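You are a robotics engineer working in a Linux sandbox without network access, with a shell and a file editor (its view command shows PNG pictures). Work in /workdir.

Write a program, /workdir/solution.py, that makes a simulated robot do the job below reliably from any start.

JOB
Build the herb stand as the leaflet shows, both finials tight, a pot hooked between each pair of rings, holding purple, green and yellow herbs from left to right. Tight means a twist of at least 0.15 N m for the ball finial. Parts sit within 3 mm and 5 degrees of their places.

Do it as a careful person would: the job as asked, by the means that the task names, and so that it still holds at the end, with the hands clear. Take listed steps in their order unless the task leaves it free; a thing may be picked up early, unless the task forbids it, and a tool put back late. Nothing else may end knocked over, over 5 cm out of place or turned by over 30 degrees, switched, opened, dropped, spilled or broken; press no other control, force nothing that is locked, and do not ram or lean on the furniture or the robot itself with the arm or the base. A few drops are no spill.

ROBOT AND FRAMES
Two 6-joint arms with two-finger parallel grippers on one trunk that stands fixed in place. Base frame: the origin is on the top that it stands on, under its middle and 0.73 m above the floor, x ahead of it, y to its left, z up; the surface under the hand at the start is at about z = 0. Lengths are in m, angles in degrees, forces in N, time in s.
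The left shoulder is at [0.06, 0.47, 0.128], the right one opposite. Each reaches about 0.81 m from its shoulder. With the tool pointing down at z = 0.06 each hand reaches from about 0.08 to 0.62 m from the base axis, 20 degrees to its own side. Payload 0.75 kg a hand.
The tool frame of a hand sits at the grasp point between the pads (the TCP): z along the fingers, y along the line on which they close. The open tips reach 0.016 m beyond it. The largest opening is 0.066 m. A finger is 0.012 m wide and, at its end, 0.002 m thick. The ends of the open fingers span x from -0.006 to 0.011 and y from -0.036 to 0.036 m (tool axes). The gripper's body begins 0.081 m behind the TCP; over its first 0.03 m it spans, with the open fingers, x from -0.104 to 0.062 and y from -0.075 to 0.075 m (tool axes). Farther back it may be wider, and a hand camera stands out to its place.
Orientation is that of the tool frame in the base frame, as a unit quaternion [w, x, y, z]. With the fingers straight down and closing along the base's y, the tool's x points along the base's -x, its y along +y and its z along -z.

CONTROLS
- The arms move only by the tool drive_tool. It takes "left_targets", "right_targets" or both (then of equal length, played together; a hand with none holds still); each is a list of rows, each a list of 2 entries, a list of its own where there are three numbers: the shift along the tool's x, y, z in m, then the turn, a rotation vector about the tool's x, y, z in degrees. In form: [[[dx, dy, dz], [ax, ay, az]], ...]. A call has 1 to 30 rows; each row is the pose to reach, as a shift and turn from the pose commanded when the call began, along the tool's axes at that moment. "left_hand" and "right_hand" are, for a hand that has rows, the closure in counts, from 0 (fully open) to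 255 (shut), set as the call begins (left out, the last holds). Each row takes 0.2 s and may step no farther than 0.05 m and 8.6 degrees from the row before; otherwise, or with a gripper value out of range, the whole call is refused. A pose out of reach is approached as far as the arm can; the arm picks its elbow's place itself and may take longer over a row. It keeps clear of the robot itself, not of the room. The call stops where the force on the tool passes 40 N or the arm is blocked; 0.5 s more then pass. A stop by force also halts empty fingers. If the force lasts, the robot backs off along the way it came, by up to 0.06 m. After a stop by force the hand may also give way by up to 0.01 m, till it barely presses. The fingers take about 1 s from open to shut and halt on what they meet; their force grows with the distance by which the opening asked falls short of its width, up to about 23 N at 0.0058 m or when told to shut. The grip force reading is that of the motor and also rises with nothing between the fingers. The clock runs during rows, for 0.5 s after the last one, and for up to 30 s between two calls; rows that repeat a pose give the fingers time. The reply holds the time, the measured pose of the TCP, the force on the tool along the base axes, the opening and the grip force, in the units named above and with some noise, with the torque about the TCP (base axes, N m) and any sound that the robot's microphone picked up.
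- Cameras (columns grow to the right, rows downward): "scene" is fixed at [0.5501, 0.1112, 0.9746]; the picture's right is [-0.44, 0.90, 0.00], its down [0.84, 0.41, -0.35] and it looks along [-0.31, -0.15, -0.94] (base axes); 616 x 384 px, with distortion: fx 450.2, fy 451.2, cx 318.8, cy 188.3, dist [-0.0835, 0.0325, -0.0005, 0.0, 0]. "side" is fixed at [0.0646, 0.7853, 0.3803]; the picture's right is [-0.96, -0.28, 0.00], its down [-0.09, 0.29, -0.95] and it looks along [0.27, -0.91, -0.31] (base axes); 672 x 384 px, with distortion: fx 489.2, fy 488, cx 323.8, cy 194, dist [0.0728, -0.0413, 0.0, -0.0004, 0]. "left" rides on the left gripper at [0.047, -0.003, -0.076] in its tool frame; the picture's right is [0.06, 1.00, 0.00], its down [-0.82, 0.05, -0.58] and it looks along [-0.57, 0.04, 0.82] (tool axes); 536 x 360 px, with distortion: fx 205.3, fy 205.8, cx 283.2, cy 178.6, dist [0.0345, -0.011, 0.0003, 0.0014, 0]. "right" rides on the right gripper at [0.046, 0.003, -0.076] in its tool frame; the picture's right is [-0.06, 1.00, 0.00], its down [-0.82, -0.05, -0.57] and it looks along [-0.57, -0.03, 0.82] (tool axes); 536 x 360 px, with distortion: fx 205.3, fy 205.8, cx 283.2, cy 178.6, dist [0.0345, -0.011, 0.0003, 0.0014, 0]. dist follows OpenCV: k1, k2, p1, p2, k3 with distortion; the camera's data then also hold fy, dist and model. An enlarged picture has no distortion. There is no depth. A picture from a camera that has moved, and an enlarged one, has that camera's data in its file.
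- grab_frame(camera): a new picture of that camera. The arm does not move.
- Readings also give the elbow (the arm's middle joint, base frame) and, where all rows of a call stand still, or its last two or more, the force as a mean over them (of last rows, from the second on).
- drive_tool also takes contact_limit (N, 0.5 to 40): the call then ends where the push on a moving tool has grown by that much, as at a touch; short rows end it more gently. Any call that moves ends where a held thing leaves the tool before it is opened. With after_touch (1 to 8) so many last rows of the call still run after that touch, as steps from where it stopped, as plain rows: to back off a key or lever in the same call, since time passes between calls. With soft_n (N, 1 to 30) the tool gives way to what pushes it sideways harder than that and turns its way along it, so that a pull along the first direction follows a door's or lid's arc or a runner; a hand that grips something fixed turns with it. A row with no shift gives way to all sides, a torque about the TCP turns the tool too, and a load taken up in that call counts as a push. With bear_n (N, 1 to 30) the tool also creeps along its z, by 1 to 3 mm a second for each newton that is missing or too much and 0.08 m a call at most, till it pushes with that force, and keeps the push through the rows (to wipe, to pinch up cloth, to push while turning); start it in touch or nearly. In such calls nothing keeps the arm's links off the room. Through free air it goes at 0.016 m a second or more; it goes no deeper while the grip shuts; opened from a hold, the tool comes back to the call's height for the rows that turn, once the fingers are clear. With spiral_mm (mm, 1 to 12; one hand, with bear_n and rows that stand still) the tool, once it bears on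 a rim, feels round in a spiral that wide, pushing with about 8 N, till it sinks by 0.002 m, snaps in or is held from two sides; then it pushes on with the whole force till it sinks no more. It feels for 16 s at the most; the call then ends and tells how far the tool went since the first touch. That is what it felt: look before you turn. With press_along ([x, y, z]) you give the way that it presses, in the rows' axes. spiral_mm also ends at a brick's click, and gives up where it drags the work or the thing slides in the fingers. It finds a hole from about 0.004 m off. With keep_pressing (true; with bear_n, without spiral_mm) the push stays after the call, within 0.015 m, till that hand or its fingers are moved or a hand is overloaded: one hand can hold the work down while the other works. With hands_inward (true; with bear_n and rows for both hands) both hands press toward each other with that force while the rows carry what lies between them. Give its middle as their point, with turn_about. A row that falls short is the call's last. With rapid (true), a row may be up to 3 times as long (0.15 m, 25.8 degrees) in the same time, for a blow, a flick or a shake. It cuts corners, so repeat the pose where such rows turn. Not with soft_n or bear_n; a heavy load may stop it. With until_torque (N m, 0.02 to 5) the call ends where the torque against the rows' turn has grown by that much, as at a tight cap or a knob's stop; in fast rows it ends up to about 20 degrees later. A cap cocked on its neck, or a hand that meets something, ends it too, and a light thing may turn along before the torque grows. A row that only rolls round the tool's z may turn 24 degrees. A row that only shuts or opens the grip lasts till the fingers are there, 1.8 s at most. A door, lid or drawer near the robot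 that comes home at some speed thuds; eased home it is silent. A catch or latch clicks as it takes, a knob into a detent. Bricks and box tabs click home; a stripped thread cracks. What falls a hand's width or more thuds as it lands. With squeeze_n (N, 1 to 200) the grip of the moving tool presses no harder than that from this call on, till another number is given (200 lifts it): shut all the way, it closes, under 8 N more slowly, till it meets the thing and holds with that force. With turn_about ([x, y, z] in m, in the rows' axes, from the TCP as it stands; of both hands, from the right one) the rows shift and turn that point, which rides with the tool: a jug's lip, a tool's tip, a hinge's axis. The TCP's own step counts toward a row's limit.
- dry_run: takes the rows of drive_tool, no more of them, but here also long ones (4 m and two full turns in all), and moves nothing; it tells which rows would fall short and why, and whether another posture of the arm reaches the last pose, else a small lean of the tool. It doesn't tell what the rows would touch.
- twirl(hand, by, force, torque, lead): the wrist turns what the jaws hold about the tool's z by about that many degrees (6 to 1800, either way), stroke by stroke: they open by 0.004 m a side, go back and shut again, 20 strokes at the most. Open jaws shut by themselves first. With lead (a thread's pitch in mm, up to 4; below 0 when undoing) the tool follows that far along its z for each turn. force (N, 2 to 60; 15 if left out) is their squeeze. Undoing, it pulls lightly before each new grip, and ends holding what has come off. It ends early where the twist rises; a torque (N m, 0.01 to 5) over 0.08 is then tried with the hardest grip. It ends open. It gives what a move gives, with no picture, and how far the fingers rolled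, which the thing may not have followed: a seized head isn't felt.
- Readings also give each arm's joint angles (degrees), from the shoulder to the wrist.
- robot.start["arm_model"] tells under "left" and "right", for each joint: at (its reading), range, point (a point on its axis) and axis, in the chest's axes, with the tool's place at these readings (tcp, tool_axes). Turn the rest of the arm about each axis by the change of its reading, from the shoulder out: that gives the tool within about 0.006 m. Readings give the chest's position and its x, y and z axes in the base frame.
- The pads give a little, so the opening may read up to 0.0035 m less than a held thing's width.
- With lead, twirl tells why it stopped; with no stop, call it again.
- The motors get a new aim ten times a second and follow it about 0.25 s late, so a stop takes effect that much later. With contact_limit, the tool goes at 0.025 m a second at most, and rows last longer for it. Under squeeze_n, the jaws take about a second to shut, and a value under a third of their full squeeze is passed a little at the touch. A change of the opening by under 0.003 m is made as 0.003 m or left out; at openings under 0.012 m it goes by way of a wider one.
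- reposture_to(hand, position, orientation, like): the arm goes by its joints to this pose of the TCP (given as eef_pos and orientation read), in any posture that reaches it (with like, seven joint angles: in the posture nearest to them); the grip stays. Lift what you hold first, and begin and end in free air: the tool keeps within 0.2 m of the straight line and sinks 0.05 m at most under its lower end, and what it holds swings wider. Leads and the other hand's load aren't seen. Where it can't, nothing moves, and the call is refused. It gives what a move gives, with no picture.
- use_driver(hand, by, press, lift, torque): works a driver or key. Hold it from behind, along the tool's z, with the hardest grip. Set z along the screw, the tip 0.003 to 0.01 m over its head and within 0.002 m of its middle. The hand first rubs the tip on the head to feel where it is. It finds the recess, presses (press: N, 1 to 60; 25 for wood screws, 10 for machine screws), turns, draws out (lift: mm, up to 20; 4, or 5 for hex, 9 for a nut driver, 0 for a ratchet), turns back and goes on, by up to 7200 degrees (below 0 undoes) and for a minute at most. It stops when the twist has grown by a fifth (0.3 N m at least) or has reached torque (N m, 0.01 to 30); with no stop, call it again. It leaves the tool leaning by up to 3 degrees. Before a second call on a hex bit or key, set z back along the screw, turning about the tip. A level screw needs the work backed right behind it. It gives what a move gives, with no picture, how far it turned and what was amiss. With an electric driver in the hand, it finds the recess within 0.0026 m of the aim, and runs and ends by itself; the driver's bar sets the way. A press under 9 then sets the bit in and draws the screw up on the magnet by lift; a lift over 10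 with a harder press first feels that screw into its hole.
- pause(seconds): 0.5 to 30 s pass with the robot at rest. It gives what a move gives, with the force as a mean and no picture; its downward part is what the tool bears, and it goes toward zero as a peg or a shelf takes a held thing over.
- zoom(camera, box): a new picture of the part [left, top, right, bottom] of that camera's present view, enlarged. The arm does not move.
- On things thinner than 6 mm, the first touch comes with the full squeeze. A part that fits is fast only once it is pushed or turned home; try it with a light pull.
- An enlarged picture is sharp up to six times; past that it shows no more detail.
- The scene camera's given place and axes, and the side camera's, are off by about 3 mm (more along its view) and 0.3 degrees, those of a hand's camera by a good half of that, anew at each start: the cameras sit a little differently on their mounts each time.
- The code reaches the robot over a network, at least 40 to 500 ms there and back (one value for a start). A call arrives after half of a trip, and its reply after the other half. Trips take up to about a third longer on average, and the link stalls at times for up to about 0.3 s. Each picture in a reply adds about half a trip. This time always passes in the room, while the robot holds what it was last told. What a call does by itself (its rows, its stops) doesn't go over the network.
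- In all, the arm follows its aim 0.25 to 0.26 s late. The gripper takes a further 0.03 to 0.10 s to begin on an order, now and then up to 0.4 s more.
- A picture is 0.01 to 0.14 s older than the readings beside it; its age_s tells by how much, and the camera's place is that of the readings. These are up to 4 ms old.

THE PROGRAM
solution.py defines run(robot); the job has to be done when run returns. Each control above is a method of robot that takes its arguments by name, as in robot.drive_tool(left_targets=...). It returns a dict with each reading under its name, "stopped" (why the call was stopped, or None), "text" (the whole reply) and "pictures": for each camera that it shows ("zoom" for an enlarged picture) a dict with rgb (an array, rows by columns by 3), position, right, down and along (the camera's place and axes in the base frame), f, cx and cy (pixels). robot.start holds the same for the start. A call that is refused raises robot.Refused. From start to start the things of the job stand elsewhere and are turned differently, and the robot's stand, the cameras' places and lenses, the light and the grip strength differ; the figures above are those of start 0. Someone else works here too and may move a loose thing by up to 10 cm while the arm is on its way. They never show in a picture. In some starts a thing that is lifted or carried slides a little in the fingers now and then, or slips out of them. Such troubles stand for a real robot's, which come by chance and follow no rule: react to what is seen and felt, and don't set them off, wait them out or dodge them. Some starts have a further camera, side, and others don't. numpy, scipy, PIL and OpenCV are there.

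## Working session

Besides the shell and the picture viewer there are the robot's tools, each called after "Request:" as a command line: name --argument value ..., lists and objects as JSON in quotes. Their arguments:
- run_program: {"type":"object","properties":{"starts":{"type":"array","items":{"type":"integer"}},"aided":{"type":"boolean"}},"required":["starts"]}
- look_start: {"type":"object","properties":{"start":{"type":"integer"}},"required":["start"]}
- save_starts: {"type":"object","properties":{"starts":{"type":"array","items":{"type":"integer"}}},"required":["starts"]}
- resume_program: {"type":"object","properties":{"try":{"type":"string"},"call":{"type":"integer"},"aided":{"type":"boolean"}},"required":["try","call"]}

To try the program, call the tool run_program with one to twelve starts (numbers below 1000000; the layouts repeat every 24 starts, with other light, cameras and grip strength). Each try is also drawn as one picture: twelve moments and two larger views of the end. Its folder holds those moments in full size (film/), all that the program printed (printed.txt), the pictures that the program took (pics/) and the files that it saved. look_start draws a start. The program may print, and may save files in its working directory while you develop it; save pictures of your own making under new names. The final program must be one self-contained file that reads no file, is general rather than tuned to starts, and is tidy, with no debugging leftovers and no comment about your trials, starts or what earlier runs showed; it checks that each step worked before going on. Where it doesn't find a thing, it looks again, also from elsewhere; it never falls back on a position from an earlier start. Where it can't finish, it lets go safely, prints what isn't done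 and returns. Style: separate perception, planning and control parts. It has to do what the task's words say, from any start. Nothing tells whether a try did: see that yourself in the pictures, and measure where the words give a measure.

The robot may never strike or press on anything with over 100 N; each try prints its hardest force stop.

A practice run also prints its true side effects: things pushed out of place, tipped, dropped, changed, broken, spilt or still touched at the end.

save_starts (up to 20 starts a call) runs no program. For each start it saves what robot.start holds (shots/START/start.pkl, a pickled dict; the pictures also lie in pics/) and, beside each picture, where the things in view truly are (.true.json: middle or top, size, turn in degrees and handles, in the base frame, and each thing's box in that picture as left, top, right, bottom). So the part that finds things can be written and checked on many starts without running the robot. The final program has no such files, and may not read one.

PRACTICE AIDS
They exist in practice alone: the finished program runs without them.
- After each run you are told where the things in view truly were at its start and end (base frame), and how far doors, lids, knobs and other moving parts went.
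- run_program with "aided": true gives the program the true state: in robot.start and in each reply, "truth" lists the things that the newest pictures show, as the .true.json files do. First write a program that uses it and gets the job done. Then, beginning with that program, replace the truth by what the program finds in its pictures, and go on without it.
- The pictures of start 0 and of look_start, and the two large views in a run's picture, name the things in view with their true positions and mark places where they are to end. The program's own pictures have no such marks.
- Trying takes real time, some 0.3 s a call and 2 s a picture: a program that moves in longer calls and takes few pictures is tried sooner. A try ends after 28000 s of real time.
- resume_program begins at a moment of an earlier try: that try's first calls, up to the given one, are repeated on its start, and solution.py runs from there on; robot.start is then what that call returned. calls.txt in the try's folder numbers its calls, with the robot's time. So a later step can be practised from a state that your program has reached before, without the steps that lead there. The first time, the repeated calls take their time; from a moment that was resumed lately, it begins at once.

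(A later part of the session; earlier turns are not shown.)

```bash
cd /workdir; ls; wc -l src/*.py dev/*.py; cat dev/conf.json; cat build.sh; ls runs | tail -20
```

```text
build.sh
dev
ed.py
m.png
mont.py
pics
runs
shots
solution.py
src
src_old
start0
v
    99 src/a_basics.py
   196 src/b_solids.py
    66 src/c_kin.py
   214 src/d_world.py
   273 src/e_fit.py
   270 src/f_eyes.py
   246 src/g_plan.py
   164 src/h_ctrl.py
    82 src/i_job.py
   193 src/j_job.py
    68 dev/ba.py
    81 dev/ba2.py
     7 dev/common.py
    45 dev/dimfit.py
    57 dev/fing.py
    49 dev/geo.py
   112 dev/harness.py
    35 dev/kin1.py
    45 dev/lib0.py
    12 dev/moves.py
    12 dev/replay.py
    21 dev/script.py
    26 dev/script_main.py
    18 dev/t1.py
    27 dev/t2.py
    17 dev/t3.py
    23 dev/t4.py
    19 dev/t5.py
    16 dev/t6.py
     9 dev/t7.py
    17 dev/t8.py
  2519 total
{"last":5}
#!/bin/bash
cd /workdir
if [ "$1" = final ]; then cat src/*.py > solution.py; else cat src/*.py dev/harness.py > solution.py; fi
python3 -c "import ast;ast.parse(open('/workdir/solution.py').read())" && wc -l solution.py
006_start5
007_start24
008_start5
009_start0
009_start6
009_start7
010_start0
011_start0
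011_start1
012_start0
012_start24
013_start0
013_start1
014_start0
014_start3
014_start4
014_start7
015_start0
015_start1
015_start5
```

```bash
cd /workdir; cat src/a_basics.py src/b_solids.py
```

```text
"""Builds the herb stand of the leaflet with two arms.

Parts of this file, in order: rigid-body helpers, the shapes of the things, perception,
planning, control, and the steps of the job.
"""
import contextlib
import itertools
import math

import cv2
import numpy as np
from scipy.spatial import ConvexHull
from scipy.spatial.transform import Rotation

# ======================================================================================
# Rigid-body helpers
# ======================================================================================

MM = 0.001
DEG = math.pi / 180
X, Y, Z = np.eye(3)
HANDS = ("left", "right")
SIDE = {"left": 1.0, "right": -1.0}
OTHER = {"left": "right", "right": "left"}
DOWN = np.diag([-1.0, 1.0, -1.0])


def unit(v):
    v = np.asarray(v, float)
    return v / np.maximum(np.linalg.norm(v, axis=-1, keepdims=True), 1e-12)


def turn(axis, degrees):
    return Rotation.from_rotvec(unit(axis) * degrees * DEG).as_matrix()


def rotvec(rotation):
    return Rotation.from_matrix(rotation).as_rotvec()


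def pose(position=(0, 0, 0), rotation=None):
    t = np.eye(4)
    t[:3, 3] = position
    if rotation is not None:
        t[:3, :3] = rotation
    return t


def inverse(t):
    return pose(-t[:3, :3].T @ t[:3, 3], t[:3, :3].T)


def apply(t, points):
    return np.asarray(points, float) @ t[:3, :3].T + t[:3, 3]


def shifted(t, shift):
    return pose(t[:3, 3] + shift, t[:3, :3])


def nudge(t, twist):
    """The pose t after a small shift and turn, both given in its own axes."""
    return t @ pose(twist[:3], Rotation.from_rotvec(twist[3:]).as_matrix())


def twist_to(a, b):
    """The twist for which nudge(a, twist) is b."""
    d = inverse(a) @ b
    return np.concatenate([d[:3, 3], rotvec(d[:3, :3])])


def apart(a, b):
    """Distance in m and angle in degrees between two poses."""
    d = twist_to(a, b)
    return float(np.linalg.norm(d[:3])), float(np.linalg.norm(d[3:]) / DEG)


def angle_between(a, b):
    return math.acos(float(np.clip(unit(a) @ unit(b), -1, 1))) / DEG


def heading(v):
    return math.atan2(v[1], v[0]) / DEG


def wrap(degrees, period=360.0):
    return (degrees + period / 2) % period - period / 2


def spread(shift_mm, turn_deg):
    """A covariance of a pose from standard deviations along and about its own axes."""
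    s = np.concatenate([np.broadcast_to(shift_mm, 3) * MM, np.broadcast_to(turn_deg, 3) * DEG])
    return np.diag(s ** 2)


def pointing_down(yaw=0.0, lean=0.0):
    """Tool axes for fingers that point down, leant toward the camera's side, then yawed."""
    return turn(Z, yaw) @ turn(Y, lean) @ DOWN

# ======================================================================================
# Shapes of the things, as unions of convex solids (mm)
# ======================================================================================

BLACK, BROWN, WHITE, PINE, STEEL, BRASS, RIM, HOLLOW, CLAY, LEAF, PAPER, PALE, UNKNOWN = range(13)


class Solid:
    """The convex hull of some points, given in mm."""

    def __init__(self, points, tone, shown=True):
        self.points, self.tone, self.shown = np.asarray(points, float) * MM, tone, shown
        hull = ConvexHull(self.points)
        keys = np.round(hull.equations * [1, 1, 1, 10], 4) + 0.0
        _, first, face = np.unique(keys, axis=0, return_index=True, return_inverse=True)
        self.planes, face = hull.equations[first], face.ravel()
        ends, faces = [], []
        for i, (corners, neighbours) in enumerate(zip(hull.simplices, hull.neighbors)):
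            for k, j in enumerate(neighbours):
                if i < j and face[i] != face[j]:
                    ends.append(np.delete(corners, k))
                    faces.append((face[i], face[j]))
        self.ends, self.faces = np.array(ends), np.array(faces)
        self.triangles = self.points[hull.simplices]
        self.low, self.high = self.points.min(0), self.points.max(0)


class Shape:
    """Solids that move as one; richness scales how many points of its outline are looked at."""

    def __init__(self, solids, richness=1):
        self.solids, self.richness = solids, richness
        self.centres = np.array([s.points.mean(0) for s in solids])
        self.radii = np.array([np.linalg.norm(s.points - c, axis=1).max() for s, c in zip(solids, self.centres)])
        self.tones = np.array([s.tone for s in solids])
        self.planes = np.concatenate([s.planes for s in solids])
        first = np.cumsum([0] + [len(s.planes) for s in solids])
        self.edge_faces = np.concatenate([s.faces + n for s, n in zip(solids, first)])
        self.edge_ends = np.concatenate([s.points[s.ends] for s in solids])
        self.edge_solid = np.concatenate([np.full(len(s.ends), k) for k, s in enumerate(solids)])
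        self.edge_shown = np.array([s.shown for s in solids])[self.edge_solid]
        self.points = np.concatenate([s.points for s in solids])
        self.low, self.high = self.points.min(0), self.points.max(0)
        self.middle = (self.low + self.high) / 2

    def skin(self, spacing):
        """Points spread over the surface, about that far apart."""
        points = []
        for a, b, c in np.concatenate([s.triangles for s in self.solids]):
            n = int(np.ptp([a, b, c], axis=0).max() / spacing * 2) + 1
            i, j = np.array([(i, j) for i in range(n + 1) for j in range(n + 1 - i)]).T / n
            points.append(a + np.outer(i, b - a) + np.outer(j, c - a))
        points = np.concatenate([self.points] + points)
        return points[np.unique(np.round(points / spacing), axis=0, return_index=True)[1]]


def box(x, y, half_x, half_y, bottom, top, bevel=0.0):
    """Corner points of a box, with its edges bevelled if so wished."""
    middle, half = np.array([x, y, (bottom + top) / 2]), np.array([half_x, half_y, (top - bottom) / 2])
    signs = np.array(list(itertools.product((-1, 1), repeat=3)))
    if not bevel:
        return middle + signs * half
    return np.concatenate([middle + signs * (half - bevel * (1 - axis)) for axis in np.eye(3)])


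def lathe(profile, axis=2, at=(0, 0, 0), sides=24):
    """Points of a turned shape; the profile lists (radius, place along the axis)."""
    a = np.arange(sides) * 2 * math.pi / sides
    rings = np.concatenate([np.c_[r * np.cos(a), r * np.sin(a), np.full(sides, float(h))] for r, h in profile])
    return np.roll(rings, axis - 2, axis=1) + at



def strip(profile, half_width):
    """Points of a profile in x and z, drawn out along y."""
    return np.array([(x, s * half_width, z) for x, z in profile for s in (1, -1)], float)


def hidden(points):
    """A solid that only blocks the view and the way."""
    return Solid(points, UNKNOWN, shown=False)


BOTH = (1, -1)
BOARD_TOP, FOOT_TOP = 8.0, 28.1
SOCKET_X, SOCKET_Y, SOCKET_TOP, SLOT_X, SLOT_TOP = 25.0, 145.0, 56.0, -37.5, 39.4
HOLDER_X, HOLDER_Y, HOLDER_TOP, PLATE_HOLDER_X, BEARER_TOP = 80.0, 225.0, 33.0, 115.0, 17.9
COLLAR_TOP, SHOULDER, STUD_TOP, EYE_HEIGHT = 66.9, 129.0, 156.0, 16.0
RINGS, POT_PLACES = (14, 74, 102), (88.0, 0.0, -88.0)
POT_RIM, HOOK_X, HOOK_UNDERSIDE, BALL_MIDDLE = 59.0, 37.5, 79.0, 23.0

TABLE = Shape([Solid(box(300, 0, 330, 545, -30, 0), PINE, shown=False)])
WALLS = Shape([hidden(box(300, s * 640, 600, 52, -30, 900)) for s in BOTH])
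PLINTHS = Shape([hidden(lathe([(56, 0), (56, 60), (40, 130)], sides=10)),
                 hidden(np.concatenate([lathe([(28, 120)], sides=8), lathe([(70, 700)], at=(-240, 0, 0), sides=8)]))]
                + [hidden(lathe(profile, at=(60, s * 470, 0), sides=10)) for s in BOTH
                   for profile in ([(112, 0), (112, 18)], [(68, 0), (68, 85), (58, 220)])]
                + [hidden(box(-60, s * 470, 70, 62, 0, 60)) for s in BOTH])
BOARD = Shape([Solid(box(-20, 0, 155, 360, BOARD_TOP - 0.3, BOARD_TOP), WHITE),
               Solid(box(PLATE_HOLDER_X, 0, 12.3, 34.8, 7, 19.9), PINE)]
              + [Solid(box(HOLDER_X, s * HOLDER_Y, 19.9, 19.9, 7, HOLDER_TOP), PINE) for s in BOTH]
              + [hidden(box(HOLDER_X, s * HOLDER_Y, 9, 9, 30, HOLDER_TOP + 0.05)) for s in BOTH]
              + [Solid(box(-124.8, s * 44, 44.8, 5, 7, BEARER_TOP), PINE) for s in BOTH], richness=2)
FOOT = Shape([Solid(box(0, 0, 60, 175, 8.2, FOOT_TOP, 2.4), BROWN),
              Solid(box(SLOT_X, 0, 7.1, 49.9, 26, SLOT_TOP, 0.4), BLACK)]
             + [Solid(box(SOCKET_X, s * SOCKET_Y, 22, 22, 27, FOOT_TOP + 0.35), BLACK) for s in BOTH]
             + [Solid(box(SOCKET_X, s * SOCKET_Y, 12.55, 12.55, 26, SOCKET_TOP, 0.4), BLACK) for s in BOTH], richness=3)
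LEAFLET = Shape([Solid(strip([(-96.5, 2), (-94, 0), (58, 263), (55.5, 265)], 210), PAPER),
                 hidden(strip([(-85, 0), (96, 0), (48, 235)], 185))])
POST = Shape([Solid(box(0, 0, 7.05, 7.05, 0, SHOULDER, 0.5), BLACK), Solid(box(0, 0, 11.1, 11.1, 63, COLLAR_TOP), BLACK),
              Solid(lathe([(3.7, 120), (3.7, STUD_TOP - 1), (2.7, STUD_TOP)], sides=16), STEEL)])
PLATE = Shape([Solid(box(0, 0, 3, 43, 0, 36, 0.6), BLACK)])
SQUARE_RAIL = Shape([Solid(box(0, 0, 6, 134, -7.2, 7.2), BLACK)]
                    + [Solid(box(*wall, -7.9, 7.9), BLACK) for s, t in itertools.product(BOTH, BOTH)
                       for wall in ((t * 9.8, s * SOCKET_Y, 2.15, 11.95), (0, s * SOCKET_Y + t * 9.8, 11.95, 2.15))], richness=2)
ROUND_RAIL = Shape([Solid(lathe([(5.9, -136), (5.9, 136)], axis=1), BLACK)]
                   + [Solid(lathe([(11, -8), (11, 8)], at=(0, s * SOCKET_Y, 0)), BLACK) for s in BOTH]
                   + [Solid(lathe([(6, -2), (7.8, -0.7), (7.8, 0.7), (6, 2)], 1, (0, s * y, 0), 16), BRASS)
                      for s in BOTH for y in RINGS], richness=2)
FINIAL = Shape([Solid(lathe([(11, 0), (9, 13)]), BLACK),
                Solid(lathe([(14.1 * math.cos(a * DEG), BALL_MIDDLE + 14.1 * math.sin(a * DEG)) for a in range(-55, 86, 20)]), BLACK)])
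POT = Shape([Solid(lathe([(20.6, 0), (26.6, POT_RIM - 2.5)]), STEEL),
             Solid(lathe([(27.6, POT_RIM - 2.5), (27.6, POT_RIM)], sides=32), RIM),
             Solid(lathe([(24.5, POT_RIM - 1), (24.5, POT_RIM + 0.05)], sides=32), HOLLOW)]
            + [Solid(strip(profile, 9.8), STEEL) for profile in (
                [(28.1, 3), (30.9, 3), (30.9, 79), (28.1, 79)], [(28.1, 79), (31, 82), (44, 82), (47, 79)],
                [(47, 79), (44, 79), (44, 67), (47, 67)], [(44, 67), (47, 67), (49.6, 63), (47.4, 62)])])
HERB = Shape([Solid(lathe([(16.3, 0), (22.2, 47)]), CLAY),
              Solid(lathe([(19, 48), (21.5, 65), (20.5, 83), (12, 98), (2, 103)], sides=12), LEAF)])

# The gripper in tool axes; a finger is given from its pad's face.
BLADE = np.array([(7.75, 0.15, 17.1), (7.75, 1.8, 17.1), (-2.15, 0.15, 17.1), (-2.15, 1.8, 17.1), (-24.5, 6.1, -48.4),
                  (-23.5, 16.1, -48.4), (19.1, 7.5, -38.4), (19.1, 25.1, -38.4)])
KNUCKLE = np.concatenate([lathe([(11.5, 4), (11.5, 27)], 1, (21.5, 0, -56), 8), box(2, 18, 28, 10, -81, -58)])
FINGERS = {s: Shape([Solid(BLADE * [1, s, 1], BLACK), hidden(KNUCKLE * [1, s, 1])]) for s in BOTH}
PALM = Shape([hidden(box(0, 0, 36, 72, -100, -81)), hidden(box(0, 0, 30, 32, -215, -100)),
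              hidden(strip([(-104, -120), (-88, -96), (-30, -125), (-30, -155), (-70, -150)], 26))])
UPPER_ARM = Shape([hidden(box(0, 0, 45, 35, -20, 340))])
FOREARM = Shape([hidden(box(0, 0, 32, 38, -30, 325))])
PAD_X, FINGER_TIP, WIDEST = 2.8 * MM, 17.1 * MM, 66 * MM


class Grasp:
    """Where the tool is in a thing's axes when it holds the thing; sizes are given in mm."""

    def __init__(self, point, closing, approach, depth, width, opening, lean=0.0, cost=0.0):
        """The pads meet at the point, which lies that deep beyond the TCP; the tool leans about the closing line."""
        axes = np.column_stack([np.cross(closing, approach), closing, approach]) @ turn(Y, lean)
        self.point = np.array([PAD_X, 0, depth * MM])
        self.tool = pose(np.array(point) * MM - axes @ self.point, axes)
        self.width, self.opening, self.lean, self.cost = width * MM, opening * MM, lean, cost


class Kind:
    """A sort of part: its shape, the ways it rests, its symmetry, and how it may be held."""

    def __init__(self, name, shape, hues, rests, spins, grasps, keys):
        """A rest is a turn from upright, and the step and range of the headings that look different."""
        self.name, self.shape, self.hues, self.grasps = name, shape, hues, grasps
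        self.rests = [pose(-Z * (shape.points @ r[2]).min(), r) for r, _, _ in rests]
        self.headings = [np.arange(0, span, step) for _, step, span in rests]
        self.spins = np.array([pose(rotation=turn(Z, 360 * k / spins)) for k in range(spins)])
        self.round = spins > 4
        self.keys = np.array(keys, float) * MM
        self.skin = shape.skin(7 * MM)


def leans(most, step=15):
    return range(-most, most + 1, step)


def wall_grasps():
    """Grasps of a pot's wall, one finger inside and one outside, away from the hook."""
    for around, side, lean in itertools.product(range(90, 271, 30), BOTH, leans(30)):
        axes = turn(Z, around) @ turn(Y, 6)
        yield Grasp(turn(Z, around) @ [24.6, 0, POT_RIM - 10], side * axes[:, 0], -axes[:, 2], 7, 3, 24, lean)


UPRIGHT = np.eye(3)
EYES = [(0, s * SOCKET_Y, 0) for s in BOTH]
FOOT_KIND = Kind("foot", FOOT, {BROWN: "brown"}, [(UPRIGHT, 6, 180)], 1, [], [(0, 0, 0)])
POSTS = Kind("post", POST, {BLACK: "dark"}, [(UPRIGHT, 45, 90), (turn(Y, 85.5), 6, 360), (turn(Y, 93.2), 6, 360)], 4,
             [Grasp((0, 0, 95), Y, -Z, 6, 14, 36, a, max(0, -a) / 30) for a in leans(60)], box(0, 0, 7, 7, 0, 0)[::2])
PLATES = Kind("name plate", PLATE, {BLACK: "dark"}, [(UPRIGHT, 8, 180), (turn(Y, 90), 10, 360)], 2,
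              [Grasp((0, 0, 28), X, -Z, 9, 6, 28, a) for a in leans(45)], [(0, s * 43, 0) for s in BOTH])
SQUARE_RAILS = Kind("square rail", SQUARE_RAIL, {BLACK: "dark"}, [(UPRIGHT, 2, 180)], 2,
                    [Grasp((0, 0, 0), X, -Z, 10, 12, 34, a) for a in leans(40, 10)], EYES)
ROUND_RAILS = Kind("round rail", ROUND_RAIL, {BLACK: "dark", BRASS: "brass"}, [(UPRIGHT, 2, 180)], 2,
                   [Grasp((0, 0, 0), X, -Z, 9, 12, 34, a) for a in leans(40, 10)], EYES)
FINIALS = Kind("finial", FINIAL, {BLACK: "dark"}, [(UPRIGHT, 360, 360), (turn(Y, 83), 30, 360)], 24,
               [Grasp((0, 0, BALL_MIDDLE), Y, -Z, 8, 27.5, 46, a) for a in leans(90)], [(0, 0, 0)])
POTS = Kind("pot", POT, {HOLLOW: "grey"}, [(UPRIGHT, 360, 360)], 1,
            list(wall_grasps()), [(HOOK_X, s * 10, 65) for s in BOTH])
HERBS = Kind("herb", HERB, {CLAY: "dark", LEAF: "leaf"}, [(UPRIGHT, 360, 360), (turn(Y, 86), 20, 360)], 24,
             [Grasp((0, 0, 74), Y, -Z, 6, 40, 64, a) for a in leans(90)], [(0, 0, 0)])
RAILS = (SQUARE_RAILS, ROUND_RAILS)
```

```bash
cd /workdir; cat src/c_kin.py src/d_world.py
```

```text
# ======================================================================================
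# The model of the arms and of the workplace
# ======================================================================================

def about_z(a):
    c, s, o = np.cos(a), np.sin(a), np.zeros_like(a)
    return np.stack([c, -s, o, s, c, o, o, o, o + 1], -1).reshape(np.shape(a) + (3, 3))


def about_y(a):
    c, s, o = np.cos(a), np.sin(a), np.zeros_like(a)
    return np.stack([c, o, s, o, o + 1, o, -s, o, c], -1).reshape(np.shape(a) + (3, 3))


class Kinematics:
    """One arm: waist, shoulder, elbow and a spherical wrist. Joint angles are in degrees."""

    USED = [0, 1, 3, 4, 5, 6]

    def __init__(self, model, chest):
        points = np.array(model["point"], float)
        upper = points[3] - points[1]
        self.shoulder = points[1] + np.array(chest, float)
        self.sense = float(np.sign(model["axis"][0][2]))
        self.upper = float(np.linalg.norm(upper))
        self.fore = float(np.linalg.norm(points[5] - points[3]))
        self.hand = float(np.linalg.norm(np.array(model["tcp"]) - points[5]))
        outward = about_z(self.sense * model["at"][0] * DEG) @ X
        self.crook = math.atan2(upper @ outward, upper[2]) - model["at"][1] * DEG
        self.limits = np.array(model["range"], float)[self.USED]
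        self.limits[2, 0] = self.crook / DEG + 10

    def links(self, q):
        """Elbow, wrist and tool pose for joint angles (one set or many)."""
        q = np.asarray(q, float) * DEG
        waist = about_z(self.sense * q[..., 0])
        elbow = self.shoulder + self.upper * (waist @ about_y(q[..., 1] + self.crook))[..., 2]
        forearm = waist @ about_y(q[..., 1] + q[..., 2])
        wrist = elbow + self.fore * forearm[..., 2]
        axes = forearm @ about_z(self.sense * q[..., 3]) @ about_y(q[..., 4]) @ about_z(self.sense * q[..., 5])
        tool = np.zeros(q.shape[:-1] + (4, 4))
        tool[..., :3, :3], tool[..., :3, 3], tool[..., 3, 3] = axes, wrist + self.hand * axes[..., 2], 1
        return elbow, wrist, tool

    def forward(self, q):
        return self.links(q)[2]

    def solve(self, tool):
        """Joint angles for tool poses, elbow up and wrist not flipped; see slack for whether they hold."""
        axes = tool[..., :3, :3]
        to = tool[..., :3, 3] - self.hand * axes[..., 2] - self.shoulder
        azimuth = np.arctan2(to[..., 1], to[..., 0])
        span = np.linalg.norm(to, axis=-1)
        bend = np.arccos(np.clip((span ** 2 - self.upper ** 2 - self.fore ** 2) / (2 * self.upper * self.fore), -1, 1))
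        lean = np.arccos(to[..., 2] / span) - np.arctan2(self.fore * np.sin(bend), self.upper + self.fore * np.cos(bend))
        w = np.swapaxes(about_z(azimuth) @ about_y(lean + bend), -1, -2) @ axes
        roll, pitch = np.arctan2(w[..., 1, 2], w[..., 0, 2]), np.arccos(np.clip(w[..., 2, 2], -1, 1))
        spin = np.arctan2(w[..., 2, 1], -w[..., 2, 0])
        return np.stack([self.sense * azimuth, lean - self.crook, bend + self.crook,
                         self.sense * roll, pitch, self.sense * spin], -1) / DEG

    def slack(self, q):
        """Degrees left to the nearest joint limit or to the straight wrist; below zero if past it."""
        room = np.minimum(q - self.limits[:, 0], self.limits[:, 1] - q).min(-1)
        return np.minimum(room, np.minimum(q[..., 4] - 15, 110 - np.abs(q[..., 3])))


class Node:
    """A pose to be estimated: a hand, a camera or a thing, perhaps riding on another."""

    def __init__(self, local, cov=None, parent=None, shape=None):
        self.local, self.cov, self.parent, self.shape = local.copy(), cov, parent, shape

    @property
    def world(self):
        return self.local if self.parent is None else self.parent.world @ self.local

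    def chain(self):
        return [self] + (self.parent.chain() if self.parent else [])

    def doubt(self, frame, shift_mm, turn_deg):
        """Sets the uncertainty, given along and about the axes of some frame in the world."""
        t = inverse(self.world) @ frame
        carry = np.block([[t[:3, :3], np.cross(t[:3, 3], t[:3, :3].T).T], [np.zeros((3, 3)), t[:3, :3]]])
        self.cov = carry @ spread(shift_mm, turn_deg) @ carry.T


class Part(Node):
    """A loose thing. It rides on a hand while it is held."""

    def __init__(self, kind, local):
        super().__init__(local, shape=kind.shape)
        self.kind, self.colour, self.bloom, self.seat, self.grasp = kind, None, None, None, None

    @property
    def name(self):
        return f"{self.colour} {self.kind.name}" if self.colour else self.kind.name

    @property
    def middle(self):
        return apply(self.world, self.shape.middle)

    def corners(self, margin=0.012):
        """The corners of a box round the part, in the world."""
        half = (self.shape.high - self.shape.low) / 2 + margin
        return apply(self.world, self.shape.middle + half * box(0, 0, 1, 1, -1, 1))

    def ride_on(self, parent):
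        world = self.world
        self.parent, self.local = parent, world if parent is None else inverse(parent.world) @ world

    def doubt_in_hand(self, scale=1.0):
        """Uncertainty of a held thing: it may have slid and turned between the pads."""
        loose = 0.7 if self.kind in (POSTS, PLATES, *RAILS) else 2.0
        self.doubt(self.parent.world @ pose(self.grasp.point), np.array([1.5, 0.5 * loose, 1.5]) * scale, np.array([loose, 3, loose]) * scale)
        if self.kind is ROUND_RAILS:
            self.cov[4, 4] += (3 * DEG * scale) ** 2
        if self.kind.round:
            self.cov[5] = self.cov[:, 5] = 0

    def doubt_on_floor(self, shift_mm, turn_deg, rocking=1.0):
        """Uncertainty of a thing at rest: it may have slid and turned, but hardly risen or tipped."""
        self.doubt(pose(self.middle), (shift_mm, shift_mm, 0.3 * rocking), (0.3 * rocking, 0.3 * rocking, turn_deg))
        if self.kind is ROUND_RAILS:
            self.cov[4, 4] += (6 * DEG) ** 2
        if self.kind.round:
            self.cov[5] = self.cov[:, 5] = 0


def camera_pose(picture):
    u, _, vt = np.linalg.svd(np.column_stack([picture["right"], picture["down"], picture["along"]]))
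    return pose(picture["position"], u @ vt)


def tool_pose(reply, hand):
    w, x, y, z = reply[f"{hand}_orientation"]
    return pose(reply[f"{hand}_eef_pos"], Rotation.from_quat([x, y, z, w]).as_matrix())


class Limb:
    """Where an arm truly is. Its readings are corrected by errors that are learnt from its camera.

    The errors are an offset for each joint, a shift of the base, a shift of the tool, and a
    small rest that holds only near the posture in which it was seen.
    """

    PRIOR = np.concatenate([[1.2, 0.6, 0.6, 3.0, 1.8, 2.2], np.array([7, 7, 2, 1, 1, 1]) * MM,
                            np.full(3, 0.8 * MM), np.full(3, 0.16 * DEG)])

    def __init__(self, name, start):
        self.name = name
        self.kin = Kinematics(start["arm_model"][name], start["chest position"])
        self.error, self.cov = np.zeros(18), np.diag(self.PRIOR ** 2)
        self.read = tool_pose(start, name)
        self.given_mount = inverse(self.read) @ camera_pose(start["pictures"][name])
        self.mount_count = 1
        self.hand = Node(self.read, shape=PALM)
        self.camera = Node(self.given_mount, spread((1.1, 1.1, 2.5), 0.15), self.hand)
        self.fingers = {s: Node(np.eye(4), parent=self.hand, shape=FINGERS[s]) for s in BOTH}
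        self.links = [Node(np.eye(4), shape=UPPER_ARM), Node(np.eye(4), shape=FOREARM)]
        self.held = None
        self.note(self.read, start[f"{name}_finger_gap"])

    @property
    def bodies(self):
        return [self.hand, *self.fingers.values(), *self.links]

    def note(self, read, gap=None):
        """Takes in new readings."""
        distance, angle = apart(self.read, read)
        fade = np.ones(18)
        fade[12:] = math.exp(-distance / 0.25 - angle / 50)
        self.error, self.cov = self.error * fade, self.cov * np.outer(fade, fade) + np.diag((1 - fade ** 2) * self.PRIOR ** 2)
        self.read, self.q = read, self.kin.solve(read)
        if gap is not None:
            self.gap = gap
        self._refresh()

    def note_camera(self, given):
        """Takes in the place that a picture gives for the camera, which is finer and newer than the readings."""
        if self.mount_count < 25:
            self.mount_count += 1
            self.given_mount = nudge(self.given_mount, twist_to(self.given_mount, inverse(self.read) @ given) / self.mount_count)
        self.note(given @ inverse(self.given_mount))

    def _offset(self, error):
        return nudge(pose(error[9:12]), error[12:])

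    def true_pose(self, q, error=None):
        """The true tool pose for joint readings (one set or many)."""
        error = self.error if error is None else error
        return pose(error[6:9]) @ self.kin.forward(q + error[:6]) @ self._offset(error)

    def joints_for(self, tool):
        """The joint readings at which the tool truly has this pose (one or many)."""
        return self.kin.solve(pose(-self.error[6:9]) @ tool @ inverse(self._offset(self.error))) - self.error[:6]

    def elbow_and_wrist(self, q):
        elbow, wrist, _ = self.kin.links(q + self.error[:6])
        return elbow + self.error[6:9], wrist + self.error[6:9]

    def _refresh(self):
        self.hand.local = self.true_pose(self.q)
        steps = np.diag(self.PRIOR * 1e-3)
        self.gain = np.array([twist_to(self.hand.local, self.true_pose(self.q, self.error + s)) / s.sum() for s in steps]).T
        self.hand.cov = self.gain @ self.cov @ self.gain.T + spread(0.15, 0.03)
        for s, finger in self.fingers.items():
            finger.local = pose(Y * s * self.gap / 2)
        joints = [self.kin.shoulder + self.error[6:9], *self.elbow_and_wrist(self.q)]
        across = unit(np.cross(Z, joints[2] - joints[0]))
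        for link, a, b in zip(self.links, joints, joints[1:]):
            link.local = pose(a, np.column_stack([np.cross(across, unit(b - a)), across, unit(b - a)]))

    def learn(self, seen, cov):
        """Takes in the hand's pose as fitted to a picture, with the covariance that is left."""
        self._refresh()
        weight = self.cov @ self.gain.T @ np.linalg.inv(self.hand.cov)
        self.error = self.error + weight @ twist_to(self.hand.local, seen)
        self.cov = self.cov - weight @ (self.hand.cov - cov) @ weight.T
        self.error[12:] += twist_to(self.true_pose(self.q), seen)
        self._refresh()


def cast(origin, rays, bodies):
    """Distance to, and tone of, the first thing that each ray meets."""
    best = np.full(len(rays), np.inf)
    tone = np.full(len(rays), PALE)
    for body in bodies:
        back = inverse(body.world)
        o, d = apply(back, origin), rays @ back[:3, :3].T
        shape = body.shape
        to = shape.centres - o
        along = d @ to.T
        near = (np.sum(to * to, 1) - along ** 2 < shape.radii ** 2) & (along > -shape.radii)
        for k in np.flatnonzero(near.any(0)):
            which = np.flatnonzero(near[:, k])
            planes = shape.solids[k].planes
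            slope = d[which] @ planes[:, :3].T
            slope[np.abs(slope) < 1e-12] = 1e-12
            t = -(planes[:, :3] @ o + planes[:, 3]) / slope
            enter = np.where(slope < 0, t, -np.inf).max(1)
            leave = np.where(slope > 0, t, np.inf).min(1)
            hit = (enter < leave) & (enter > 0) & (enter < best[which])
            best[which[hit]] = enter[hit]
            tone[which[hit]] = shape.solids[k].tone
    return best, tone


class World:
    """What is known to stand where. The work board, once found, anchors all other places."""

    def __init__(self, start):
        self.limbs = {hand: Limb(hand, start) for hand in HANDS}
        self.table, self.plinths = Node(np.eye(4), shape=TABLE), Node(np.eye(4), shape=PLINTHS)
        self.walls = Node(np.eye(4), shape=WALLS)
        self.board = self.foot = self.leaflet = None
        self.parts = []

    def things(self, but=()):
        """The table and all that is on it, or in a hand."""
        known = [self.table, self.plinths, self.board, self.foot, self.leaflet] + self.parts
        return [b for b in known if b is not None and b not in but]

    def bodies(self, but=()):
        return self.things(but) + [b for limb in self.limbs.values() for b in limb.bodies]

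    def of_kind(self, kind):
        return [p for p in self.parts if p.kind is kind]

    def floor(self, point, kind):
        """The height of what a thing of this kind rests on at that place."""
        if self.board is None:
            return BOARD_TOP * MM
        for body, top in ((self.foot, FOOT_TOP), (self.board, BOARD_TOP)):
            x, y, _ = at = apply(inverse(body.world), point)
            slab = body.shape.solids[0]
            if np.all(at[:2] > slab.low[:2] - 0.008) and np.all(at[:2] < slab.high[:2] + 0.008):
                on_bearers = kind in RAILS and -0.172 < x < -0.078 and abs(y) < 0.1
                return (BEARER_TOP - 1.5 if on_bearers else top) * MM
        return 0.0
```

```bash
cd /workdir; cat src/e_fit.py
```

```text
# ======================================================================================
# Perception: pictures, and fitting the outlines of known shapes to them
# ======================================================================================

TONE_COLOURS = np.array([[32, 30, 30], [140, 82, 55], [185, 182, 180], [200, 165, 112], [140, 138, 140], [175, 125, 45],
                         [190, 190, 192], [110, 110, 112], [70, 52, 40], [70, 75, 50], [190, 187, 185],
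                         [150, 140, 135], [0, 0, 0]], float)
EDGE_NOISE = 0.7
ROUGHNESS = np.where(np.arange(UNKNOWN + 1) == LEAF, 1.6, 0.1) * MM


def contrast_tables():
    """For each tone against each other: the step in log colour, its direction, and whether it may go either way."""
    step = np.log(TONE_COLOURS[None] + 14) - np.log(TONE_COLOURS[:, None] + 14)
    size, way, either = np.linalg.norm(step, axis=2), unit(step), np.zeros(step.shape[:2], bool)
    for bright, other in itertools.product((STEEL, RIM), (WHITE, STEEL, HOLLOW, PAPER, PALE)):
        if (bright, other) != (RIM, HOLLOW):
            for pair in ((bright, other), (other, bright)):
                either[pair], size[pair], way[pair] = True, 0.6, unit([1, 1, 1])
    size[UNKNOWN] = size[:, UNKNOWN] = size[[BROWN, WHITE, PINE, BRASS], PALE] = size[STEEL, STEEL] = 0
    size[PAPER, [PALE, WHITE]] = 0
    size[np.ix_([BLACK, CLAY, LEAF], [BLACK, CLAY, LEAF])] = 0
    return size, way, either


CONTRAST, CONTRAST_WAY, EITHER_WAY = contrast_tables()


class View:
    """A picture together with the node of the camera that took it."""

    def __init__(self, picture, camera):
        self.rgb = np.asarray(picture["rgb"], np.float32)
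        self.camera = camera
        self.f = np.array([picture["f"], picture.get("fy", picture["f"])], float)
        self.centre = np.array([picture["cx"], picture["cy"]], float)
        self.dist = np.array(picture.get("dist", np.zeros(5)), float)
        self.size = np.array(self.rgb.shape[1::-1], float)
        self.smooth = cv2.GaussianBlur(self.rgb, (0, 0), 0.6)

    def project(self, points):
        """Pixels of points in the world, and their depths."""
        p = apply(inverse(self.camera.world), points)
        depth = p[..., 2]
        xy = np.clip(p[..., :2] / np.maximum(depth, 1e-4)[..., None], -1.9, 1.9)
        x, y = xy[..., 0], xy[..., 1]
        k1, k2, p1, p2, k3 = self.dist
        r2 = np.minimum(x * x + y * y, 3.2)
        gain = 1 + r2 * (k1 + r2 * (k2 + r2 * k3))
        bent = np.stack([x * gain + 2 * p1 * x * y + p2 * (r2 + 2 * x * x),
                         y * gain + p1 * (r2 + 2 * y * y) + 2 * p2 * x * y], -1)
        return bent * self.f + self.centre, depth

    def inside(self, pixels, margin=0.0):
        return np.all((pixels >= margin) & (pixels <= self.size - 1 - margin), axis=-1)

    def ray(self, pixel):
        """The direction in the world in which a pixel looks."""
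        k = np.array([[self.f[0], 0, self.centre[0]], [0, self.f[1], self.centre[1]], [0, 0, 1]])
        xy = cv2.undistortPoints(np.array(pixel, float).reshape(-1, 1, 2), k, self.dist)[:, 0]
        rays = unit(np.c_[xy, np.ones(len(xy))]) @ self.camera.world[:3, :3].T
        return rays.reshape(np.shape(pixel)[:-1] + (3,))

    def sample(self, pixels, image=None):
        grid = np.asarray(pixels, np.float32)
        flat = grid.reshape(-1, 2)
        flat = np.concatenate([flat, np.zeros((-len(flat) % 512, 2), np.float32)]).reshape(-1, 512, 2)
        image = self.smooth if image is None else image
        got = cv2.remap(image, flat, None, cv2.INTER_LINEAR, borderMode=cv2.BORDER_REPLICATE)
        return got.reshape((-1,) + image.shape[2:])[:grid.size // 2].reshape(grid.shape[:-1] + image.shape[2:])


class Outline:
    """Points on the outlines that a view should show, with the contrast expected at each."""

    def __init__(self, view, bodies, watched, spacing=4.0, most=260):
        self.view = view
        eye = view.camera.world[:3, 3]
        found = [self._silhouette(body, eye, spacing, most) for body in watched]
        self.bodies = list(watched)
        self.owner = np.concatenate([np.full(len(f[0]), k) for k, f in enumerate(found)])
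        self.points, self.outward, self.tone = (np.concatenate(a) for a in zip(*found))
        world, outward = self._world()
        reach = np.linalg.norm(world - eye, axis=1)
        step = outward * (reach * 1.5 / view.f[0])[:, None]
        n = len(world)
        rays = unit(np.concatenate([world - 0.25 * step, world + step, world + 2.2 * step]) - eye)
        depth, tone = cast(eye, rays, bodies)
        beyond = tone[n:2 * n]
        keep = (depth[:n] > reach - 0.006) & (tone[:n] == self.tone) & (depth[n:2 * n] > reach - 0.004)
        keep &= (beyond == tone[2 * n:]) & (CONTRAST[self.tone, beyond] > 0)
        self.beyond, self.slop = beyond, np.hypot(1, ROUGHNESS[self.tone] * view.f[0] / reach / EDGE_NOISE)
        self._select(keep)

    def _select(self, keep):
        for name in ("owner", "points", "outward", "tone", "beyond", "slop"):
            setattr(self, name, getattr(self, name)[keep])

    def _silhouette(self, body, eye, spacing, most):
        shape, world = body.shape, body.world
        o = apply(inverse(world), eye)
        front = shape.planes[:, :3] @ o + shape.planes[:, 3] > 0
        edges = np.flatnonzero((front[shape.edge_faces[:, 0]] != front[shape.edge_faces[:, 1]]) & shape.edge_shown)
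        a, b = shape.edge_ends[edges, 0], shape.edge_ends[edges, 1]
        near = np.maximum(np.minimum(np.linalg.norm(a - o, axis=1), np.linalg.norm(b - o, axis=1)), 0.05)
        near = np.minimum(near, np.maximum(np.linalg.norm((a + b) / 2 - o, axis=1), 0.05))
        count = np.linalg.norm(np.cross(b - a, unit((a + b) / 2 - o)), axis=1) / near * self.view.f[0] / spacing
        total = np.concatenate([[0], np.cumsum(np.minimum(count, 600))])
        marks = np.arange(0.5, total[-1])
        k = np.searchsorted(total, marks) - 1
        share = (marks - total[k]) / (total[k + 1] - total[k])
        points = a[k] + (b - a)[k] * share[:, None]
        pixels, depth = self.view.project(apply(world, points))
        seen = np.flatnonzero((depth > 0.02) & self.view.inside(pixels, 3))
        seen = seen[np.linspace(0, len(seen) - 1, min(len(seen), most * shape.richness)).astype(int)]
        k, points = k[seen], points[seen]
        solid = shape.edge_solid[edges[k]]
        outward = unit(np.cross(a[k] - o, b[k] - o))
        outward *= np.sign(np.sum(outward * (points - shape.centres[solid]), 1))[:, None]
        return points, outward, shape.tones[solid]

    def _world(self):
        points, outward = np.zeros_like(self.points), np.zeros_like(self.points)
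        for k, body in enumerate(self.bodies):
            mine, world = self.owner == k, body.world
            points[mine] = apply(world, self.points[mine])
            outward[mine] = self.outward[mine] @ world[:3, :3].T
        return points, outward

    def linearise(self, free):
        """Pixels, normals, and how each point moves along its normal with each free node's twist."""
        world, outward = self._world()
        pixels, depth = self.view.project(world)
        eps = 1e-5
        flow = np.stack([(self.view.project(world + eps * axis)[0] - pixels) / eps for axis in np.eye(3)], -1)
        along = np.cross(outward, world - self.view.camera.world[:3, 3])
        tangent = unit(np.einsum("nij,nj->ni", flow, along))
        normal = np.c_[tangent[:, 1], -tangent[:, 0]]
        normal *= np.sign(np.einsum("ni,nij,nj->n", normal, flow, outward))[:, None]
        gain = np.einsum("ni,nij->nj", normal, flow)
        jacobian = np.zeros((len(world), 6 * len(free)))
        carriers = self.view.camera.chain()
        for k, node in enumerate(free):
            moves = np.array([float(node in b.chain()) for b in self.bodies]) - float(node in carriers)
            t = node.world
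            block = np.c_[gain @ t[:3, :3], np.cross(world - t[:3, 3], gain) @ t[:3, :3]]
            jacobian[:, 6 * k:6 * k + 6] = block * moves[self.owner][:, None]
        return pixels, normal, jacobian

    def profiles(self, pixels, normal, reach):
        """Along each normal, in half pixels: the slope of the colour, and how like an outline it is."""
        offsets = np.arange(-2 * reach - 2, 2 * reach + 3) * 0.5
        spots = pixels[:, None] + normal[:, None] * offsets[None, :, None]
        side = np.c_[normal[:, 1], -normal[:, 0]][:, None] * 0.8
        colour = (self.view.sample(spots + side) + self.view.sample(spots - side)) / 2
        way = CONTRAST_WAY[self.tone, self.beyond]
        slope = np.einsum("nkc,nc->nk", colour[:, 3:-1] - colour[:, 1:-3], way)
        logs = np.log(colour + 14)
        jump = np.einsum("nkc,nc->nk", logs[:, 4:] - logs[:, :-4], way)
        either = EITHER_WAY[self.tone, self.beyond]
        slope[either], jump[either] = np.abs(slope[either]), np.abs(jump[either])
        like = np.clip(jump / (0.36 * CONTRAST[self.tone, self.beyond])[:, None], 0, 1.0)
        return slope, like * self.view.inside(spots[:, 2:-2], 1)


class Fit:
    """Adjusts the free nodes until the watched shapes' outlines lie on the edges in the views."""

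    def __init__(self, views, bodies, free, watched=None):
        self.views, self.bodies, self.free = views, bodies, free
        self.watched = [b for b in (bodies if watched is None else watched) if b.shape.edge_shown.any()]
        self.start = [n.local.copy() for n in free]
        self.prior = np.zeros((6 * len(free),) * 2)
        for k, node in enumerate(free):
            self.prior[6 * k:6 * k + 6, 6 * k:6 * k + 6] = node.cov + 1e-14 * np.eye(6)
        self.cov = self.prior
        self.matched, self.expected = {}, {}

    def _offset(self):
        return np.concatenate([twist_to(s, n.local) for s, n in zip(self.start, self.free)])

    def _move(self, step):
        for k, node in enumerate(self.free):
            node.local = nudge(node.local, step[6 * k:6 * k + 6])

    def _outlines(self, spacing):
        outlines = [Outline(v, self.bodies, self.watched, spacing) for v in self.views]
        return [o for o in outlines if len(o.points)]

    def search(self, width=1.0, reach=36, draws=1500):
        """A coarse random search within the prior, for a start that is many pixels off."""
        rng = np.random.default_rng(0)
        jacobians, likes = [], []
        for outline in self._outlines(7.0):
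            pixels, normal, jacobian = outline.linearise(self.free)
            jacobians.append(jacobian)
            likes.append(outline.profiles(pixels, normal, reach)[1])
        if not jacobians:
            return self
        jacobian, like = np.concatenate(jacobians).astype(np.float32), np.concatenate(likes).astype(np.float32)
        rows = np.arange(len(like))[None] * like.shape[1]
        offset, precision = self._offset(), np.linalg.inv(self.prior)
        mean, cov = np.zeros(len(offset)), self.prior * width ** 2
        for _ in range(7):
            blur = np.clip(0.3 * math.sqrt(np.median(np.sum(jacobian @ cov * jacobian, 1))), 0.7, 6)
            wide = cv2.dilate(like, np.ones((1, 2 * int(blur) + 1), np.uint8))
            wide = cv2.GaussianBlur(wide, (int(12 * blur) | 1, 1), 2 * blur)
            steps = mean + rng.standard_normal((draws, len(mean))) @ np.linalg.cholesky(cov + 1e-14 * np.eye(len(mean))).T
            steps[0] = mean
            index = np.clip(2 * (steps.astype(np.float32) @ jacobian.T + reach) + 0.5, 0, like.shape[1] - 1).astype(int)
            total = steps + offset
            score = wide.ravel()[rows + index].sum(1) - 0.7 * np.sum(total @ precision * total, 1)
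            elite = steps[np.argsort(-score)[:draws // 30]]
            mean, cov = elite.mean(0), 1.5 * np.cov(elite.T) + 0.02 * cov
        self._move(mean)
        return self

    def refine(self, reaches=(6, 4, 3, 2)):
        precision = np.linalg.inv(self.prior)
        for round_, reach in enumerate(reaches):
            if round_ != len(reaches) - 1 or round_ == 0:
                outlines = self._outlines(4.0)
            if not outlines:
                return self
            parts = [self._measure(o, reach) for o in outlines]
            jacobian, miss, trust = (np.concatenate(a) for a in zip(*parts))
            offset = self._offset()
            step = np.zeros(len(offset))
            for limit in np.geomspace(reach + 1, max(0.45 * reach, 1.2), 5):
                left = miss - jacobian @ step
                weight = trust * np.clip(1 - (left / limit) ** 2, 0, 1) ** 2 / EDGE_NOISE ** 2
                information = jacobian.T @ (jacobian * weight[:, None]) + precision
                step = np.linalg.solve(information, jacobian.T @ (weight * miss) - precision @ offset)
            self._move(step)
        self.cov = np.linalg.inv(information)
        self.left, self.trust, self.outlines = miss - jacobian @ step, trust, outlines
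        good = (trust > 0.25) & (np.abs(self.left) < 1.2)
        owner = np.concatenate([o.owner for o in outlines])
        self.expected = {b: int(np.sum(owner == k)) for k, b in enumerate(self.watched)}
        self.matched = {b: int(np.sum(good[owner == k])) for k, b in enumerate(self.watched)}
        return self

    def _measure(self, outline, reach):
        pixels, normal, jacobian = outline.linearise(self.free)
        slope, like = outline.profiles(pixels, normal, reach + 1)
        offsets = np.arange(-2 * reach - 2, 2 * reach + 3) * 0.5
        peak = np.zeros(slope.shape, bool)
        peak[:, 1:-1] = (slope[:, 1:-1] >= slope[:, :-2]) & (slope[:, 1:-1] > slope[:, 2:])
        merit = peak * like * np.sqrt(np.maximum(slope, 0)) * np.exp(-0.5 * (offsets / (reach + 1)) ** 2)
        k = np.clip(merit.argmax(1), 1, len(offsets) - 2)
        n = np.arange(len(k))
        before, at, after = slope[n, k - 1], slope[n, k], slope[n, k + 1]
        fine = np.clip(0.5 * (before - after) / np.minimum(before - 2 * at + after, -1e-6), -1, 1)
        return jacobian / outline.slop[:, None], (offsets[k] + 0.5 * fine) / outline.slop, like[n, k] * (merit[n, k] > 0)

    def share(self, bodies=None):
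        """The part of the expected outline that was found."""
        bodies = self.watched if bodies is None else bodies
        expected = sum(self.expected.get(b, 0) for b in bodies)
        return sum(self.matched.get(b, 0) for b in bodies) / max(expected, 1)

    def merit(self, body):
        """Outline points found, less a part of those that were missed."""
        return 1.7 * self.matched.get(body, 0) - 0.7 * self.expected.get(body, 0)

    def cov_of(self, node):
        k = 6 * self.free.index(node)
        return self.cov[k:k + 6, k:k + 6]

    def undo(self):
        for node, start in zip(self.free, self.start):
            node.local = start.copy()
```

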